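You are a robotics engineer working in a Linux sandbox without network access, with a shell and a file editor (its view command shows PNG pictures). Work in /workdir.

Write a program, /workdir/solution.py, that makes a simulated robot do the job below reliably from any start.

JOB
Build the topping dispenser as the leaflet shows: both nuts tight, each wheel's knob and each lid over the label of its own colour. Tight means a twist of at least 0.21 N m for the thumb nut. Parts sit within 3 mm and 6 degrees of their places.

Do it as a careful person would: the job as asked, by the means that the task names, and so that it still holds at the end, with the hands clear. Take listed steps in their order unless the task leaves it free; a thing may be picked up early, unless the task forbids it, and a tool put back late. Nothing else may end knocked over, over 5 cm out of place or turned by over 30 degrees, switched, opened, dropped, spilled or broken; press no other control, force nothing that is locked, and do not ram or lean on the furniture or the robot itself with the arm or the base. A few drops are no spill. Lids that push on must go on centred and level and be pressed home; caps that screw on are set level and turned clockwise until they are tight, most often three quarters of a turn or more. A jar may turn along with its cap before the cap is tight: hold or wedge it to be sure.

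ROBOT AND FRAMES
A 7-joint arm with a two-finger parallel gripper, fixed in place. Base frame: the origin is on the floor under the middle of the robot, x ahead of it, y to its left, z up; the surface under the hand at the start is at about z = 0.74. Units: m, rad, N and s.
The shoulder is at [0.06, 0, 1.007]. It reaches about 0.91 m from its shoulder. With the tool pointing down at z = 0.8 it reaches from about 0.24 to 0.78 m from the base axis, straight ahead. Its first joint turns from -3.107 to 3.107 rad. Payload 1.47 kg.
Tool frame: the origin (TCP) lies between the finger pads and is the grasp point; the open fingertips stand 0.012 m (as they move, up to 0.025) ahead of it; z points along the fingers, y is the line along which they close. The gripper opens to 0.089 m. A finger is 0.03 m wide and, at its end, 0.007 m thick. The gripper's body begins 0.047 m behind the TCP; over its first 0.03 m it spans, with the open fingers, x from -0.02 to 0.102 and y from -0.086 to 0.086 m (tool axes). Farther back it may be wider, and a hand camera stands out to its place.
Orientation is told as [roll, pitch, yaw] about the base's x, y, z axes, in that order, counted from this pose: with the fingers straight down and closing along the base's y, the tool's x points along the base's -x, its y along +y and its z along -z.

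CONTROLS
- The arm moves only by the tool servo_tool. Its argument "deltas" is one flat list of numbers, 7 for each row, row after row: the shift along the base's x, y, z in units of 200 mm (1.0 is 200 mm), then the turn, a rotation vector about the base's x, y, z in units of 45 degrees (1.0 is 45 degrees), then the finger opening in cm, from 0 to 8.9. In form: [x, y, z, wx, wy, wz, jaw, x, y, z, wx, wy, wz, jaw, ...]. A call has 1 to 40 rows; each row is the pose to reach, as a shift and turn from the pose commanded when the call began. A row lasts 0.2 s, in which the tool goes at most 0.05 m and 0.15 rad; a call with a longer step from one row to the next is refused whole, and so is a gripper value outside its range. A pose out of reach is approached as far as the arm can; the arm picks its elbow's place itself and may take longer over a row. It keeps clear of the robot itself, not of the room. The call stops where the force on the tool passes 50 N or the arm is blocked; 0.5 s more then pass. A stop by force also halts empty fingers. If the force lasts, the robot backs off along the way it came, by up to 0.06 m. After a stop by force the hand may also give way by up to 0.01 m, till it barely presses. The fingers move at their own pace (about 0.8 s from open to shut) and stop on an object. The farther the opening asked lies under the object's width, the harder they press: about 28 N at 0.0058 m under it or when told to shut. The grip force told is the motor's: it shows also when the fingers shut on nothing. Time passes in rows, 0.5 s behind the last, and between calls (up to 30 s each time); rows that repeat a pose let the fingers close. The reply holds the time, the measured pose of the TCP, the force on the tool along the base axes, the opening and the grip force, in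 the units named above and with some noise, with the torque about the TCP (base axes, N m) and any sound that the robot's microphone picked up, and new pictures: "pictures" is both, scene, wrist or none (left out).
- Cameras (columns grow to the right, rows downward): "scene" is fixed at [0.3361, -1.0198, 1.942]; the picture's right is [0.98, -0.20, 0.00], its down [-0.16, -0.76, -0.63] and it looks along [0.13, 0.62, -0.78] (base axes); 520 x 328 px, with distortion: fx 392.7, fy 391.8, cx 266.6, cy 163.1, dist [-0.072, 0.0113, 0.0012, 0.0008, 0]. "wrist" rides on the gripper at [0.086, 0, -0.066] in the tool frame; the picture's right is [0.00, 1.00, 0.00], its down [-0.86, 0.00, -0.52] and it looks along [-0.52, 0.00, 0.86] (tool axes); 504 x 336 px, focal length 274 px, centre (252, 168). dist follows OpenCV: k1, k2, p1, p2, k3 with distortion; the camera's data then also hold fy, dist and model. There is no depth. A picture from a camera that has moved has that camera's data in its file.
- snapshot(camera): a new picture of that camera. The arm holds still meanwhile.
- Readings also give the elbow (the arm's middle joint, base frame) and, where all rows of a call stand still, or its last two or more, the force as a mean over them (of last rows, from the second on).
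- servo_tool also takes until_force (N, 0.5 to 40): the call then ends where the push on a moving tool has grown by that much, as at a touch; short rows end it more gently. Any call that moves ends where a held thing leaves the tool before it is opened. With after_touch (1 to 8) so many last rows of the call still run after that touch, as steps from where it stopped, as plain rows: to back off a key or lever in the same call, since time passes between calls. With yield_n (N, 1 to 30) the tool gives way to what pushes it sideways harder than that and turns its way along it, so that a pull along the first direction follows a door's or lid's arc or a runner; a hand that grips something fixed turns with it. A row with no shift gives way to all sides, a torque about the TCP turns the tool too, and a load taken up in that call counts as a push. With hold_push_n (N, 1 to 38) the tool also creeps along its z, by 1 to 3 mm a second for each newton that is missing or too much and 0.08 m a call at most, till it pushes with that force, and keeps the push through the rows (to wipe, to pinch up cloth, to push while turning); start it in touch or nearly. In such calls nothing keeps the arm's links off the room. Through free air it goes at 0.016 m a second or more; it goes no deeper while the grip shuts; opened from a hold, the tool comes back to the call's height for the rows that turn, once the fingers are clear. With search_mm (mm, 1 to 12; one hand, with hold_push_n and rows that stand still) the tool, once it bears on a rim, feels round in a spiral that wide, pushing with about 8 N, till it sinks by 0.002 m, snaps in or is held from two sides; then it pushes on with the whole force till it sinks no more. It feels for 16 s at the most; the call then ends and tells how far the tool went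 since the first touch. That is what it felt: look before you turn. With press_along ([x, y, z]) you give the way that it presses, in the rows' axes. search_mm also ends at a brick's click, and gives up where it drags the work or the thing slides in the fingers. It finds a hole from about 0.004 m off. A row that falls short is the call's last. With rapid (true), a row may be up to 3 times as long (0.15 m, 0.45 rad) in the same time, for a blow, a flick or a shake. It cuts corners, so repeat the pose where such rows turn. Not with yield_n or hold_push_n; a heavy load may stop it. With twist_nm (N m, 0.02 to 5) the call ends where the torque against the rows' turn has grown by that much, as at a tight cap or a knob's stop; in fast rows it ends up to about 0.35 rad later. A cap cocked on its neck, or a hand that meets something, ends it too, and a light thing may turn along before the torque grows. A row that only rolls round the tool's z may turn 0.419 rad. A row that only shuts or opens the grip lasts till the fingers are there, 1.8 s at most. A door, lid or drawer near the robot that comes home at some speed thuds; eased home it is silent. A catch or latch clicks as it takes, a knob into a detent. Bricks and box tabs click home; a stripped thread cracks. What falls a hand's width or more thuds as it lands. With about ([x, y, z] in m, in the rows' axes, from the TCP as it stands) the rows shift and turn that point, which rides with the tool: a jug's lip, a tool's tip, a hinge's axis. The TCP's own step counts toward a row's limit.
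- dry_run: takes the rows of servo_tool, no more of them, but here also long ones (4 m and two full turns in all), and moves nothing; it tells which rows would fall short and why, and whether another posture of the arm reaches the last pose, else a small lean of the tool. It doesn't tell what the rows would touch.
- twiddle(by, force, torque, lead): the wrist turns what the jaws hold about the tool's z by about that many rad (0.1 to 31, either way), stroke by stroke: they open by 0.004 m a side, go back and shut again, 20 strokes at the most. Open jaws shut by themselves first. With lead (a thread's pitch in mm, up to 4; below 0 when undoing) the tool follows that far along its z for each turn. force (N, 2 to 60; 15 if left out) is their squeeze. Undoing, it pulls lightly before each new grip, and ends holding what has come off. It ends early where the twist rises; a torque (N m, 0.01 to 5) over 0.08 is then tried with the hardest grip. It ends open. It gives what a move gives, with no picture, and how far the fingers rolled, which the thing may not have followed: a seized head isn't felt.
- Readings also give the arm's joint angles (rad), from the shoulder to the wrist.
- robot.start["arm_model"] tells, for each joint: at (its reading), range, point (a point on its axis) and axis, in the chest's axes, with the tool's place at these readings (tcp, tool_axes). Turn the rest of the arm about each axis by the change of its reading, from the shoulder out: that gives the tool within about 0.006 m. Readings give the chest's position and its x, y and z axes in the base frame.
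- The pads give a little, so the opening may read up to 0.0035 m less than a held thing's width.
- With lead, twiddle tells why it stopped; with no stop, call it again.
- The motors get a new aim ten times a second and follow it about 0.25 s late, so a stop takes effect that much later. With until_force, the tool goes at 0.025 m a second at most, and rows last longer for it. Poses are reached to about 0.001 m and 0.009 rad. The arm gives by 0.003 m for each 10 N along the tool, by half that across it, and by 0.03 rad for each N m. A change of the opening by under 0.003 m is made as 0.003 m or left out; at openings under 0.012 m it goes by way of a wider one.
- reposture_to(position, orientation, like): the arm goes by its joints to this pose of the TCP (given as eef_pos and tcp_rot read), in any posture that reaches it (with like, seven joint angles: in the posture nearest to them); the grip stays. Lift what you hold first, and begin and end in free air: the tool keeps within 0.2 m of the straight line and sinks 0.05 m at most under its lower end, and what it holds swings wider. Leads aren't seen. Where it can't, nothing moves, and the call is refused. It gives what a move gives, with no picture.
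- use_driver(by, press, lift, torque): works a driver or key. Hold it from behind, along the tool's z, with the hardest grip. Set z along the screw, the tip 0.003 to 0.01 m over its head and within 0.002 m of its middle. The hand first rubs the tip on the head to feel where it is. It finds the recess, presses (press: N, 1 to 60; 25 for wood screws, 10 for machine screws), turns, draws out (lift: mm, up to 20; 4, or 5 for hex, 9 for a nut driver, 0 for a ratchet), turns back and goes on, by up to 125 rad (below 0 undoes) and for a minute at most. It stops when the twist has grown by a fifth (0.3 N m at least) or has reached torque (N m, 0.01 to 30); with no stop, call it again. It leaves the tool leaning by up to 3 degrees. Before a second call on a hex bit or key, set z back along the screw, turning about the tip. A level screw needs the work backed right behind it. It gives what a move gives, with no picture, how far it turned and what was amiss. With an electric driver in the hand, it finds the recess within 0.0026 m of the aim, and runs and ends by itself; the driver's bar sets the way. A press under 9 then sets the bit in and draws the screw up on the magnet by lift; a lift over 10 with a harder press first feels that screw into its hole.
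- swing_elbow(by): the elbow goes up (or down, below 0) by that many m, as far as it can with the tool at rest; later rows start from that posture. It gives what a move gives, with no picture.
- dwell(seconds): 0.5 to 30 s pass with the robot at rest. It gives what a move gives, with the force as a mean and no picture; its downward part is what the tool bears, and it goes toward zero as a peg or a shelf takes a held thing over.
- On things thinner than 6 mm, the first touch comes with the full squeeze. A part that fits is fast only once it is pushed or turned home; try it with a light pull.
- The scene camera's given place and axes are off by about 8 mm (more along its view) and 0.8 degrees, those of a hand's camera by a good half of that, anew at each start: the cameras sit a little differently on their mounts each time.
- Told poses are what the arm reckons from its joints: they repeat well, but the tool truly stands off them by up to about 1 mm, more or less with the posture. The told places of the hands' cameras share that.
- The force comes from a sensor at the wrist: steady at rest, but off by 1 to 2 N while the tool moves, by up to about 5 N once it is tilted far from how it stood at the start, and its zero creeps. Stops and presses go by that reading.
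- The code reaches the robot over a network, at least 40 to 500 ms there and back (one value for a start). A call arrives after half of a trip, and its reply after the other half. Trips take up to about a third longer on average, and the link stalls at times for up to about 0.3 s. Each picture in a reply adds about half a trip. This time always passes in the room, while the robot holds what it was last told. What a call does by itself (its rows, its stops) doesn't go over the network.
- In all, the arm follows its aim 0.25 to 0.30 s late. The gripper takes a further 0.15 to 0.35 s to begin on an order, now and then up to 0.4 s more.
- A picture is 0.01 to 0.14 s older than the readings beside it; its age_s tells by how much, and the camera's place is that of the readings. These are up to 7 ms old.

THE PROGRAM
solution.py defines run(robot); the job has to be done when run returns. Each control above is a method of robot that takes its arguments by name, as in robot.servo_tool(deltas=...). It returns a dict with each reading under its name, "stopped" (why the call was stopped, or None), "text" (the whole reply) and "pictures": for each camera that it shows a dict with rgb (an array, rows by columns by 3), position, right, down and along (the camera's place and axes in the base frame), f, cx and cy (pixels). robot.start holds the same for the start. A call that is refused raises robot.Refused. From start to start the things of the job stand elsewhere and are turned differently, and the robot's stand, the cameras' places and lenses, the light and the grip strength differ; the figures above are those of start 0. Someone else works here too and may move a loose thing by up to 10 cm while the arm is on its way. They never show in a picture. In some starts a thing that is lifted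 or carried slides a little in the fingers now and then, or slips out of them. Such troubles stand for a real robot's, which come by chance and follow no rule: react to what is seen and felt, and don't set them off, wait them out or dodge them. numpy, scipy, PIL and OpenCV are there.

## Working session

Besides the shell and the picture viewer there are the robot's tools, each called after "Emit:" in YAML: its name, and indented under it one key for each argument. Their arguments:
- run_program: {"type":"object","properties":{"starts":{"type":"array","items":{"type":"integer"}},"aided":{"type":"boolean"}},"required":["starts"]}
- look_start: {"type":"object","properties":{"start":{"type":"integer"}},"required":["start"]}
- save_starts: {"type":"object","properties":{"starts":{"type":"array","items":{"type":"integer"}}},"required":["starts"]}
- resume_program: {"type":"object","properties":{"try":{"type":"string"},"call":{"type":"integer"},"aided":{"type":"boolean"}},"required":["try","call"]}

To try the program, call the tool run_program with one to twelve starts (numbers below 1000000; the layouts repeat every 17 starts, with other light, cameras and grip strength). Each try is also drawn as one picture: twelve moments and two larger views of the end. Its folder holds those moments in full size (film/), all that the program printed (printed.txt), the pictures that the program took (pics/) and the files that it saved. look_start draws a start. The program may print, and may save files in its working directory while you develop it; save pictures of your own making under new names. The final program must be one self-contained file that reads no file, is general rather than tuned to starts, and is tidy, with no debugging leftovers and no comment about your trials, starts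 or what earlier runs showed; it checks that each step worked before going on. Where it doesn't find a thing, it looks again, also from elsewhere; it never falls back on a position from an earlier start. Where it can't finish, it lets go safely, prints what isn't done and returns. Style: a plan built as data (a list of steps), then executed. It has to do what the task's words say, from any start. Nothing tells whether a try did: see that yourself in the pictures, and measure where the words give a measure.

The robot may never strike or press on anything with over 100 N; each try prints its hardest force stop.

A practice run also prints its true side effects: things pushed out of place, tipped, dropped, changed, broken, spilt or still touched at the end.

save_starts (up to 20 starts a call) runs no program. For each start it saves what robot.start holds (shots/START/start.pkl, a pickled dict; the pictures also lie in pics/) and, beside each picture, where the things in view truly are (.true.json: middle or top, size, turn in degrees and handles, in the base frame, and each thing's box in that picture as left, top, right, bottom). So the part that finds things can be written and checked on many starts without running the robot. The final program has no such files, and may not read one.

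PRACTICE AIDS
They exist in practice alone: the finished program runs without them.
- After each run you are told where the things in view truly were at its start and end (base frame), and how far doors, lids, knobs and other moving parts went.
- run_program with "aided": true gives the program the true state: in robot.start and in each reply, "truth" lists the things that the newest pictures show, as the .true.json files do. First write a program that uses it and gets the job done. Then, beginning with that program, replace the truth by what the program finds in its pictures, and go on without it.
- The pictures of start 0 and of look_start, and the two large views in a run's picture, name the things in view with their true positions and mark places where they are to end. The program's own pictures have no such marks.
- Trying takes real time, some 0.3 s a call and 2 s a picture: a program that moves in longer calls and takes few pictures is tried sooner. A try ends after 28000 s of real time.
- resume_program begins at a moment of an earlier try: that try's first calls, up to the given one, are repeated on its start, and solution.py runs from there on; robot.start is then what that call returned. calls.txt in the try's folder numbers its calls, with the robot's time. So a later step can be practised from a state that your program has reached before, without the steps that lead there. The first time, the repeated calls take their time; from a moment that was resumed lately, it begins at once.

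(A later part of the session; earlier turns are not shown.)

```bash
cd /workdir && cat dev/dims.py && cat dev/dims2.py && cat dev/base.py && cat dev/truth.py dev/sheet.py dev/ortho.py
```

```text
import sys,glob,pickle,numpy as np
sys.path.insert(0,'/workdir/dev')
for f in ['10_geom','20_shape','30_view']: exec(open(f'/workdir/src/{f}.py').read())
from types import SimpleNamespace as NS
from PIL import Image
from sheet import sheet
np.set_printoptions(precision=3,suppress=True,linewidth=200)
def finger_shape(opening):
    s=Shape(); w=opening*1000; tip=12-42.04+np.sqrt(55**2-(35.47-(88.9-w)/2)**2)
    for side in(-1,1):
        s.block(32,8,tip-25,tip,y=side*(w/2+4)).block(32,14,tip-50,tip-20,y=side*(w/2+7)).block(34,44,-70,tip-46,y=side*(w/2+14))
    s.margin=2.5*MM
    return s
class Eye:
    a=np.arctan2(.517,.856)
    mount=frame((.0866,0,-.0652),np.array([[0,1,0],[-np.cos(a),0,-np.sin(a)],[-np.sin(a),0,np.cos(a)]]).T)
    error=np.eye(4)
eye=Eye()
def V(f):
    v=View(pickle.load(open(f,'rb'))['pictures']['wrist'],eye,.0887); v.name=f.split('/')[-1][:-4]; return v
def draw(v,items,sc=3,crop=True,others=()):
    im=cv2.resize(v.rgb,None,fx=sc,fy=sc,interpolation=cv2.INTER_CUBIC); pts=[]
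    for shape,pose in items:
        t=Trace(v,shape,inverse(v.pose)@pose,others,2)
        if not len(t.pixels): continue
        off,cl=t.nearest_edges(1.2)
        for p,o,c in zip(t.pixels,off,cl):
            q=((p+.5)*sc-.5); cv2.circle(im,tuple((q*16).astype(int)),20,(0,255,0) if abs(o)<.8 and c>.3 else (255,0,0),-1,cv2.LINE_AA,4)
        pts.append(t.pixels)
    im=Image.fromarray(im)
    if crop and pts:
        P=np.vstack(pts); c=(P.min(0)+P.max(0))/2*sc; h=max(np.ptp(P,axis=0))*sc*.58
        im=im.crop((c[0]-h,c[1]-h,c[0]+h,c[1]+h)).resize((480,480),Image.BICUBIC)
    return im
def fit_dims(build,D,views,pose0,calib=False,fixed=(),reaches=(4,3,2,2,1.5),tilt=False):
    keys=[k for k in D if k not in fixed]; d0=np.array([D[k] for k in keys],float)
    doubt=np.r_[.004,.004,.03,[2.]*len(keys),([.005]*3+[.01]*3+[.002]) if calib else []]
    x=np.zeros(len(doubt)); base=eye.error.copy()
    def un(x):
        d=dict(D); d.update(zip(keys,d0+x[3:3+len(keys)]))
        e=base@frame(x[-7:-4],turn(x[-4:-1])) if calib else base
        return build(NS(**d)),pose0@flat(x[0],x[1],0,x[2]),e,d,(1+x[-1] if calib else 1)
    def spots(s,e,like):
        L=np.array([(a,b) for a,b,w in s.lines]); out=[]
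        for (a,b,_),(a0,b0,_) in zip(s.lines,like.lines):
            n=int(np.clip(round(length(b0-a0)/.003),1,40)); out.append(a+(np.arange(n)[:,None]+.5)/n*(b-a))
        return np.vstack(out)
    f0=views[0].f
    for it,reach in enumerate((6,4)+tuple(reaches)):
        s,pose,e,d,fs=un(x); eye.error=e
        for v in views: v.f=f0*fs
        tr=[Trace(v,s,inverse(v.pose)@pose,(),reach) for v in views]
        J=[]
        for k,st in enumerate(np.diag(doubt*1e-4)):
            s2,p2,e2,_,fs2=un(x+st); col=[]
            if it<2 and 3<=k<3+len(keys): J.append(np.zeros(sum(len(t.pixels) for t in tr))); continue
            for v,t in zip(views,tr):
                T=inverse(v.told@e2)@p2; P=s2.edge_spots(inverse(T)[:3,3])[0]
                if len(P)!=len(t.kept): col.append(np.zeros(len(t.pixels))); print('count change',k); continue
                v.f=f0*fs2; col.append(((v.pixels(carry(T,P[t.kept]))-t.pixels)*t.normals).sum(1)*1e4); v.f=f0*fs
            J.append(np.concatenate(col))
        J=np.array(J).T; off,cl=np.hstack([t.nearest_edges(.6*reach) for t in tr]); w=np.concatenate([t.weights for t in tr]); st=np.zeros(len(x))
        for wd in np.linspace(reach,max(reach/4,.6),5):
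            W=w*cl/(1+((off-J@st)/wd)**2)**2; N=J.T@(J*W[:,None])+np.eye(len(x)); st=np.linalg.solve(N,J.T@(W*off)-x/doubt)
        x=x+st*doubt
    s,pose,e,d,fs=un(x); eye.error=e; sd=np.sqrt(np.diag(np.linalg.inv(N)))*doubt
    r=off-J@st; print('share',np.average(cl*np.exp(-.5*(r/.8)**2),weights=w).round(2),'med',np.median(abs(r[cl>.5])).round(2),'pose',pose[:3,3]*1000,round(heading(pose[:,0])/DEG,2))
    print(' '.join(f'{k}={d[k]:.1f}({sd[3+i]:.1f})' for i,k in enumerate(keys)))
    if calib: print('cal',e[:3,3]*1000,turn_vector(e)/DEG,fs,sd[-7:]*1000)
    return s,pose
def stand(d):
    s=Shape().rectangle(d.w,d.d,d.h,corner=9).block(336,124,0,d.h)
    s.rectangle(d.w,d.d,0,corner=9,weight=.2)
    for k in(-1,0,1): s.rectangle(d.lw,d.ld,d.h+.2,x=k*d.pitch,y=d.ly)
    s.rectangle(d.pw,d.pd,d.h,y=d.py,weight=.5).rectangle(d.pw,d.pd,d.ph,y=d.py,weight=.5)
    s.walls
    for k in(-1,1):
        s.rod((k*d.px,d.sy,d.h+3),(k*d.px,d.sy,d.top),d.pr).circle((k*d.px,d.sy,d.top),d.pr).rod((k*d.px,d.sy,d.top),(k*d.px,d.sy,d.tip),d.sr).circle((k*d.px,d.sy,d.tip),d.tr)
    return s
if __name__=='__main__':
    views=[V(f) for f in sorted(glob.glob('/workdir/runs/005_start0/stand*.pkl'))]
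    D=dict(w=336,d=124,h=8,lw=68,ld=24.1,pitch=80,ly=-44,pw=244,pd=60.1,py=9,ph=11,px=148,sy=9,top=98,pr=10.1,sr=4.1,tip=122,tr=3.5)
    s,pose=fit_dims(stand,D,views,flat(.502,-.001,.74,-80*DEG),calib=True,fixed=('w',))
    np.save('/workdir/dev/err0.npy',eye.error)
    sheet([draw(v,[(s,pose)],2,False) for v in views[0:12:3]],'/workdir/v/a.png',2)
    for v in views:
        it=[(v,s,())]; x,sh,c=fit_edges(it,lambda x:[inverse(v.pose)@pose@flat(x[0],x[1],0,x[2])],[.003,.003,.02]); print(v.name,x*[1000,1000,1/DEG],round(sh,2))
exec(open('/workdir/dev/dims.py').read().split("if __name__")[0])
eye.error=np.load('/workdir/dev/err0.npy')
def Vs(*pats): return [V(f) for p in pats for f in sorted(glob.glob(f'/workdir/runs/00[56]_start0/{p}.pkl'))]
def chute(d):
    s=Shape().walls(d.w,d.d,3,d.z0,d.h).block(d.w,d.d,d.z0,d.fl).block(d.sw,d.sw,0,d.z0)
    for k in(-1,1):
        s.line((k*d.w/2,-27,d.h),(k*d.w/2,27,d.h)).line((k*d.iw/2,-24,d.h),(k*d.iw/2,24,d.h))
        for j in(-1,1):
            s.line((j*9,k*d.d/2,d.h),(j*25,k*d.d/2,d.h)).line((j*9,k*d.id/2,d.h),(j*21,k*d.id/2,d.h))
            s.line((j*d.slot/2,k*d.d/2,d.sz+1),(j*d.slot/2,k*d.d/2,d.sz+10))
        s.line((-3.5,k*d.d/2,d.sz),(3.5,k*d.d/2,d.sz))
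    s.rectangle(d.w,d.d,d.z0).uprights(d.w,d.d,d.z0,d.h).rectangle(d.hole,d.hole,d.fl+.05).rectangle(d.iw,d.id,d.fl+.05).uprights(d.sw,d.sw,2,d.z0).rectangle(d.bw,d.bw,0,corner=3)
    return s
def hopper(d):
    s=Shape().walls(d.cw,d.cd,2.5,0,d.ch)
    s.rectangle(d.w,d.d,d.h,corner=4).rectangle(d.iw,d.id,d.h,corner=2).rectangle(d.cw,d.cd,0,corner=4).rectangle(d.cw,d.cd,d.ch,corner=4).rectangle(d.lw,d.ld,d.lz,corner=2)
    return s
def lid(d):
    s=Shape().block(d.w,d.d,d.z0,d.z1).rod((0,0,d.z1),(0,0,d.kz),d.r).rectangle(d.w,d.d,d.z1,corner=3).rectangle(d.w,d.d,d.z0,corner=3).circle((0,0,d.kz),d.r).circle((0,0,d.z1+.1),d.r)
    return s
def nut(d):
    return Shape().rod((0,0,d.z0),(0,0,d.h),d.r).circle((0,0,d.h),d.r).circle((0,0,d.z0),d.r).circle((0,0,d.h),d.hr).rod((0,0,0),(0,0,d.z0),d.br)
def wheel(d):
    s=Shape(); Y=np.array([0,1.,0]); z=d.z
    s.rod((0,d.k0,z),(0,d.k1,z),d.kr).circle((0,d.k0,z),d.kr,Y).circle((0,d.k1,z),d.kr,Y).circle((0,-43,z),d.kf,Y)
    s.rod((0,d.k1,z),(0,d.p0,z),d.ar).rod((0,d.p1,z),(0,d.e,z),d.ar).circle((0,d.e,z),d.ar,Y).rod((0,d.p0,z),(0,d.p1,z),6.5,0)
    for k in range(6):
        a=k*np.pi/3; c,n=np.cos(a),np.sin(a); s.line((c*d.pr,d.p0+1,z+n*d.pr),(c*d.pr,d.p1-1,z+n*d.pr))
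        for y in(d.p0,d.p1): s.line((c*8,y,z+n*8),(c*18,y,z+n*18))
        if k<3: s.block(36,d.p1-d.p0,z-.5,z+.5,y=(d.p0+d.p1)/2,rotation=turn((0,a,0)),about=np.array([0,0,z]))
    return s
def bridge(d):
    s=Shape().block(d.w,d.d,d.z0,d.h).rectangle(d.w,d.d,d.h).rectangle(d.w,d.d,d.z0)
    for k in(-1,0,1): s.rectangle(d.ww,d.wd,d.h,x=k*d.pitch)
    for k in(-1,1): s.circle((k*d.hx,0,d.h),d.hr)
    return s
def tray(d):
    return Shape().walls(d.w,d.d,2,0,d.h).rectangle(d.w,d.d,d.h,corner=4).rectangle(d.iw,d.id,d.h,corner=3).rectangle(d.w,d.d,0,corner=4).rectangle(d.fw,d.fd,d.fl,corner=3)
def grate(d):
    s=Shape().block(d.w,d.d,0,d.h).rectangle(d.w,d.d,d.h,corner=3).rectangle(d.w,d.d,0,corner=3)
    return s
jobs=dict(
 chute=(chute,dict(w=52,d=58,h=60,iw=46,id=52,z0=20,fl=23,sw=34,bw=32,hole=29,slot=9.2,sz=42),['chuteB*'],(.308,.403,-67)),
 hopper=(hopper,dict(w=59,d=65,h=98,iw=55,id=61,cw=59,cd=65,ch=10,lw=47,ld=53,lz=10),['hop?'],(.521,.353,9)),
 hopperB=(hopper,dict(w=59,d=65,h=98,iw=55,id=61,cw=59,cd=65,ch=10,lw=47,ld=53,lz=10),['hopB?'],(.344,.203,-2)),
 lid=(lid,dict(w=59,d=65,z0=7,z1=11,kz=25,r=10),['lid?','chuteB[36]','hop[124]'],(.415,.345,-79)),
 nut=(nut,dict(h=16,z0=6,r=15,hr=4,br=9),['nut*','trayB2','standB[012]','lidB*'],(.668,-.027,0)),
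 wheel=(wheel,dict(z=17,k0=-41,k1=-27,kr=13,kf=11,ar=4,p0=-13,p1=34,e=43,pr=19),['wheel[0-7]'],(.44,-.467,-76)),
 bridge=(bridge,dict(w=326,d=58,z0=12,h=20,ww=36,wd=36,pitch=80,hx=148,hr=4.8),['bridge*','stand[1345]'],(.387,-.041,-79)),
 tray=(tray,dict(w=242,d=58,h=16,iw=237,id=53,fw=237,fd=53,fl=2),['trayB*','stand4','standB[01]'],(.544,-.352,-80)),
 grate=(grate,dict(w=235,d=51,h=18),['trayB*','standB[01]'],(.654,-.372,-63)))
ims=[]
for k in sys.argv[1:]:
    b,D,p,c=jobs[k]; print('==',k); vs=Vs(*p); s,pose=fit_dims(b,D,vs,flat(c[0],c[1],.74,c[2]*DEG),reaches=(3,3,2,2,1.5,1.5))
    ims+=[draw(v,[(s,pose)],4) for v in (vs[:4] if k!='chute' else [vs[i] for i in(0,2,4,3)])]
sheet(ims,'/workdir/v/a.png',4)
import numpy as np, cv2, pickle, json
from scipy.spatial.transform import Rotation as Rot
R0=np.diag([-1.,1,-1])
def Rof(rpy): return Rot.from_euler('xyz',rpy).as_matrix()@R0
def rpy_of(R): return Rot.from_matrix(R@R0).as_euler('xyz')
def Rz(a): return Rot.from_euler('z',a).as_matrix()
def Ry(a): return Rot.from_euler('y',a).as_matrix()
def Rx(a): return Rot.from_euler('x',a).as_matrix()
class Arm:
    def __init__(s,robot):
        s.r=robot; s.last=robot.start; s.p=np.array(robot.start['eef_pos'],float); s.R=Rof(robot.start['tcp_rot']); s.jaw=8.9; s.n=0
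    def sync(s):
        s.p=np.array(s.last['eef_pos'],float); s.R=Rof(s.last['tcp_rot'])
    def go(s,p=None,R=None,jaw=None,step=0.045,astep=0.14,hold=0,**kw):
        p=s.p if p is None else np.array(p,float); R=s.R if R is None else R
        if jaw is not None: s.jaw=jaw
        while True:
            dp=p-s.p; rv=Rot.from_matrix(R@s.R.T).as_rotvec()
            n=max(1,int(np.ceil(max(np.linalg.norm(dp)/step,np.linalg.norm(rv)/astep))))
            m=min(n,40-hold)
            rows=[]
            for i in list(range(1,m+1))+[m]*hold:
                rows+=list(dp*i/n/0.2)+list(rv*i/n/(np.pi/4))+[s.jaw]
            s.last=s.r.servo_tool(deltas=[float(x) for x in rows],**kw)
            if s.last['stopped']:
                print('STOP',s.last['text']); s.sync(); return s.last
            s.p=s.p+dp*m/n; s.R=Rot.from_rotvec(rv*m/n).as_matrix()@s.R
            if m==n: break
        e=np.linalg.norm(np.array(s.last['eef_pos'])-p)
        if e>0.003: print('short',e,s.last['text'])
        return s.last
    def snap(s,name,cam='wrist'):
        r=s.r.snapshot(camera=cam)
        r['last']=s.last; pickle.dump(r,open(f'{name}.pkl','wb'))
        return r
    def campose(s,pos,along,down):
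        along=np.array(along,float);along/=np.linalg.norm(along)
        down=np.array(down,float);down-=along*(down@along);down/=np.linalg.norm(down)
        right=np.cross(down,along)
        a=np.arctan2(.5162,.8565)
        C=np.array([[0,1,0],[-np.cos(a),0,-np.sin(a)],[-np.sin(a),0,np.cos(a)]]).T
        R=np.array([right,down,along]).T@C.T
        return np.array(pos)-R@np.array([.086,0,-.066]),R
def wrap(a): return (a+np.pi)%(2*np.pi)-np.pi
def bearing(p): return np.arctan2(p[1],p[0]-.06)
def tool(yaw,tilt=0): return Rz(yaw)@Ry(tilt)@R0
def reach(p,R):
    v=np.array(p)-R[:,2]*.2468-[.06,0,1.007]; al=v@R[:,2]; return np.hypot(al,np.sqrt(v@v-al*al)-.076)
class Arm2(Arm):
    def init(s):
        p=s.p.copy(); p[2]=1.08; s.go(p); b=bearing(p)
        s.yaw=b+np.pi/2; s.tilt=0
        s.last=s.r.reposture_to(position=list(p),orientation=[0,0,float(wrap(s.yaw))],like=[b,-.2,0,1.9,0,1.44,np.pi/2]); print(s.last['text'])
        s.sync()
    def path(s,p,yaw,tilt=0,jaw=None,**kw):
        p=np.array(p,float)
        if jaw is not None: s.jaw=jaw
        b=bearing(p); yaw=b+np.pi-np.clip(wrap(b+np.pi-yaw),-3.0,3.0)
        n=max(1,int(np.ceil(max(np.linalg.norm(p-s.p)/.045,np.hypot(yaw-s.yaw,tilt-s.tilt)/.14))))
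        P=[(s.p+(p-s.p)*i/n,tool(s.yaw+(yaw-s.yaw)*i/n,s.tilt+(tilt-s.tilt)*i/n)) for i in range(1,n+1)]
        for k in range(0,n,20):
            rows=[]
            for q,R in P[k:k+20]: rows+=list((q-s.p)/.2)+list(Rot.from_matrix(R@s.R.T).as_rotvec()/(np.pi/4))+[s.jaw]
            s.last=s.r.servo_tool(deltas=[float(x) for x in rows],**kw)
            s.p,s.R=q,R
            if s.last['stopped'] or np.linalg.norm(np.array(s.last['eef_pos'])-q)>.003:
                print('SHORT',q,s.last['text']); s.sync(); r=rpy_of(s.R); s.yaw=b+np.pi-wrap(b+np.pi-r[2]); s.tilt=r[1]; return s.last
        s.yaw,s.tilt=yaw,tilt
        return s.last
    def view(s,c,yaw,tilt,d,name,up=None):
        R=tool(yaw,tilt); al=R@np.array([-.5162,0,.8565]); dn=R@np.array([-.8565,0,-.5162])
        al=al-0.1*dn; al/=np.linalg.norm(al)
        p=np.array(c)-al*d-R@np.array([.086,0,-.066])
        if max(reach(p,R),reach([p[0],p[1],max(up or 0,p[2])],R))>.64: print('skip',name); return
        if up:
            s.path([s.p[0],s.p[1],max(up,s.p[2])],s.yaw,s.tilt); s.path([p[0],p[1],max(up,p[2])],yaw,tilt)
        s.path(p,yaw,tilt)
        r=s.snap(name); print(name,p.round(3),s.last['joint angles'])
import json,numpy as np
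def truth(i):
    t=json.load(open(f'/workdir/shots/{i}/pics/000_scene.true.json'))['things']+json.load(open(f'/workdir/shots/{i}/pics/000_wrist.true.json'))['things']
    seen={}
    for x in t: seen.setdefault((x['name'],tuple(x['centre'])),x)
    return list(seen.values())
import sys,pickle,glob,re,numpy as np,cv2
from PIL import Image,ImageDraw
def load(f): return pickle.load(open(f,'rb'))['pictures']['wrist']
def sheet(ims,out,cols=3,names=None):
    w,h=ims[0].size; W=Image.new('RGB',(w*cols,h*((len(ims)+cols-1)//cols)))
    for k,im in enumerate(ims):
        if names: ImageDraw.Draw(im).text((3,3),names[k],fill=(255,0,0),font_size=16)
        W.paste(im,(w*(k%cols),h*(k//cols)))
    W.save(out)
if __name__=='__main__':
    out,cols,sc,crop=sys.argv[1],int(sys.argv[2]),float(sys.argv[3]),int(sys.argv[4]); fs=sys.argv[5:]
    ims=[]
    for f in fs:
        im=Image.fromarray(load(f)['rgb']) if f.endswith('pkl') else Image.open(f)
        if crop: im=im.crop((252-crop,max(0,140-crop),252+crop,max(0,140-crop)+2*crop))
        ims.append(im.resize((int(im.width*sc),int(im.height*sc)),Image.BICUBIC))
    sheet(ims,out,cols,[f.split('/')[-1][:-4] for f in fs])
import numpy as np,cv2,pickle
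def load(f): return pickle.load(open(f,'rb'))['pictures']['wrist']
def ortho(p,c,yaw,z,w,h,res,grid=0.01):
    xs=(np.arange(int(w/res))+.5)*res-w/2; ys=h/2-(np.arange(int(h/res))+.5)*res
    X,Y=np.meshgrid(xs,ys); a=np.radians(yaw)
    P=np.stack([c[0]+np.cos(a)*X-np.sin(a)*Y,c[1]+np.sin(a)*X+np.cos(a)*Y,z+0*X],-1)-p['position']
    d=P@p['along']; u=p['f']*(P@p['right'])/d+p['cx']-.5; v=p['f']*(P@p['down'])/d+p['cy']-.5
    im=cv2.remap(p['rgb'],u.astype('f4'),v.astype('f4'),cv2.INTER_CUBIC)
    for k in np.arange(-30,31):
        x=int((k*grid+w/2)/res); y=int((h/2-k*grid)/res)
        if 0<=x<im.shape[1]: cv2.line(im,(x,0),(x,12),(255,0,0)); (k%2==0) and cv2.putText(im,str(int(round(k*grid*1000))),(x-10,24),0,.35,(255,0,0))
        if 0<=y<im.shape[0]: cv2.line(im,(0,y),(12,y),(255,0,0)); cv2.putText(im,str(int(round(k*grid*1000))),(14,y+4),0,.35,(255,0,0))
    return im
```

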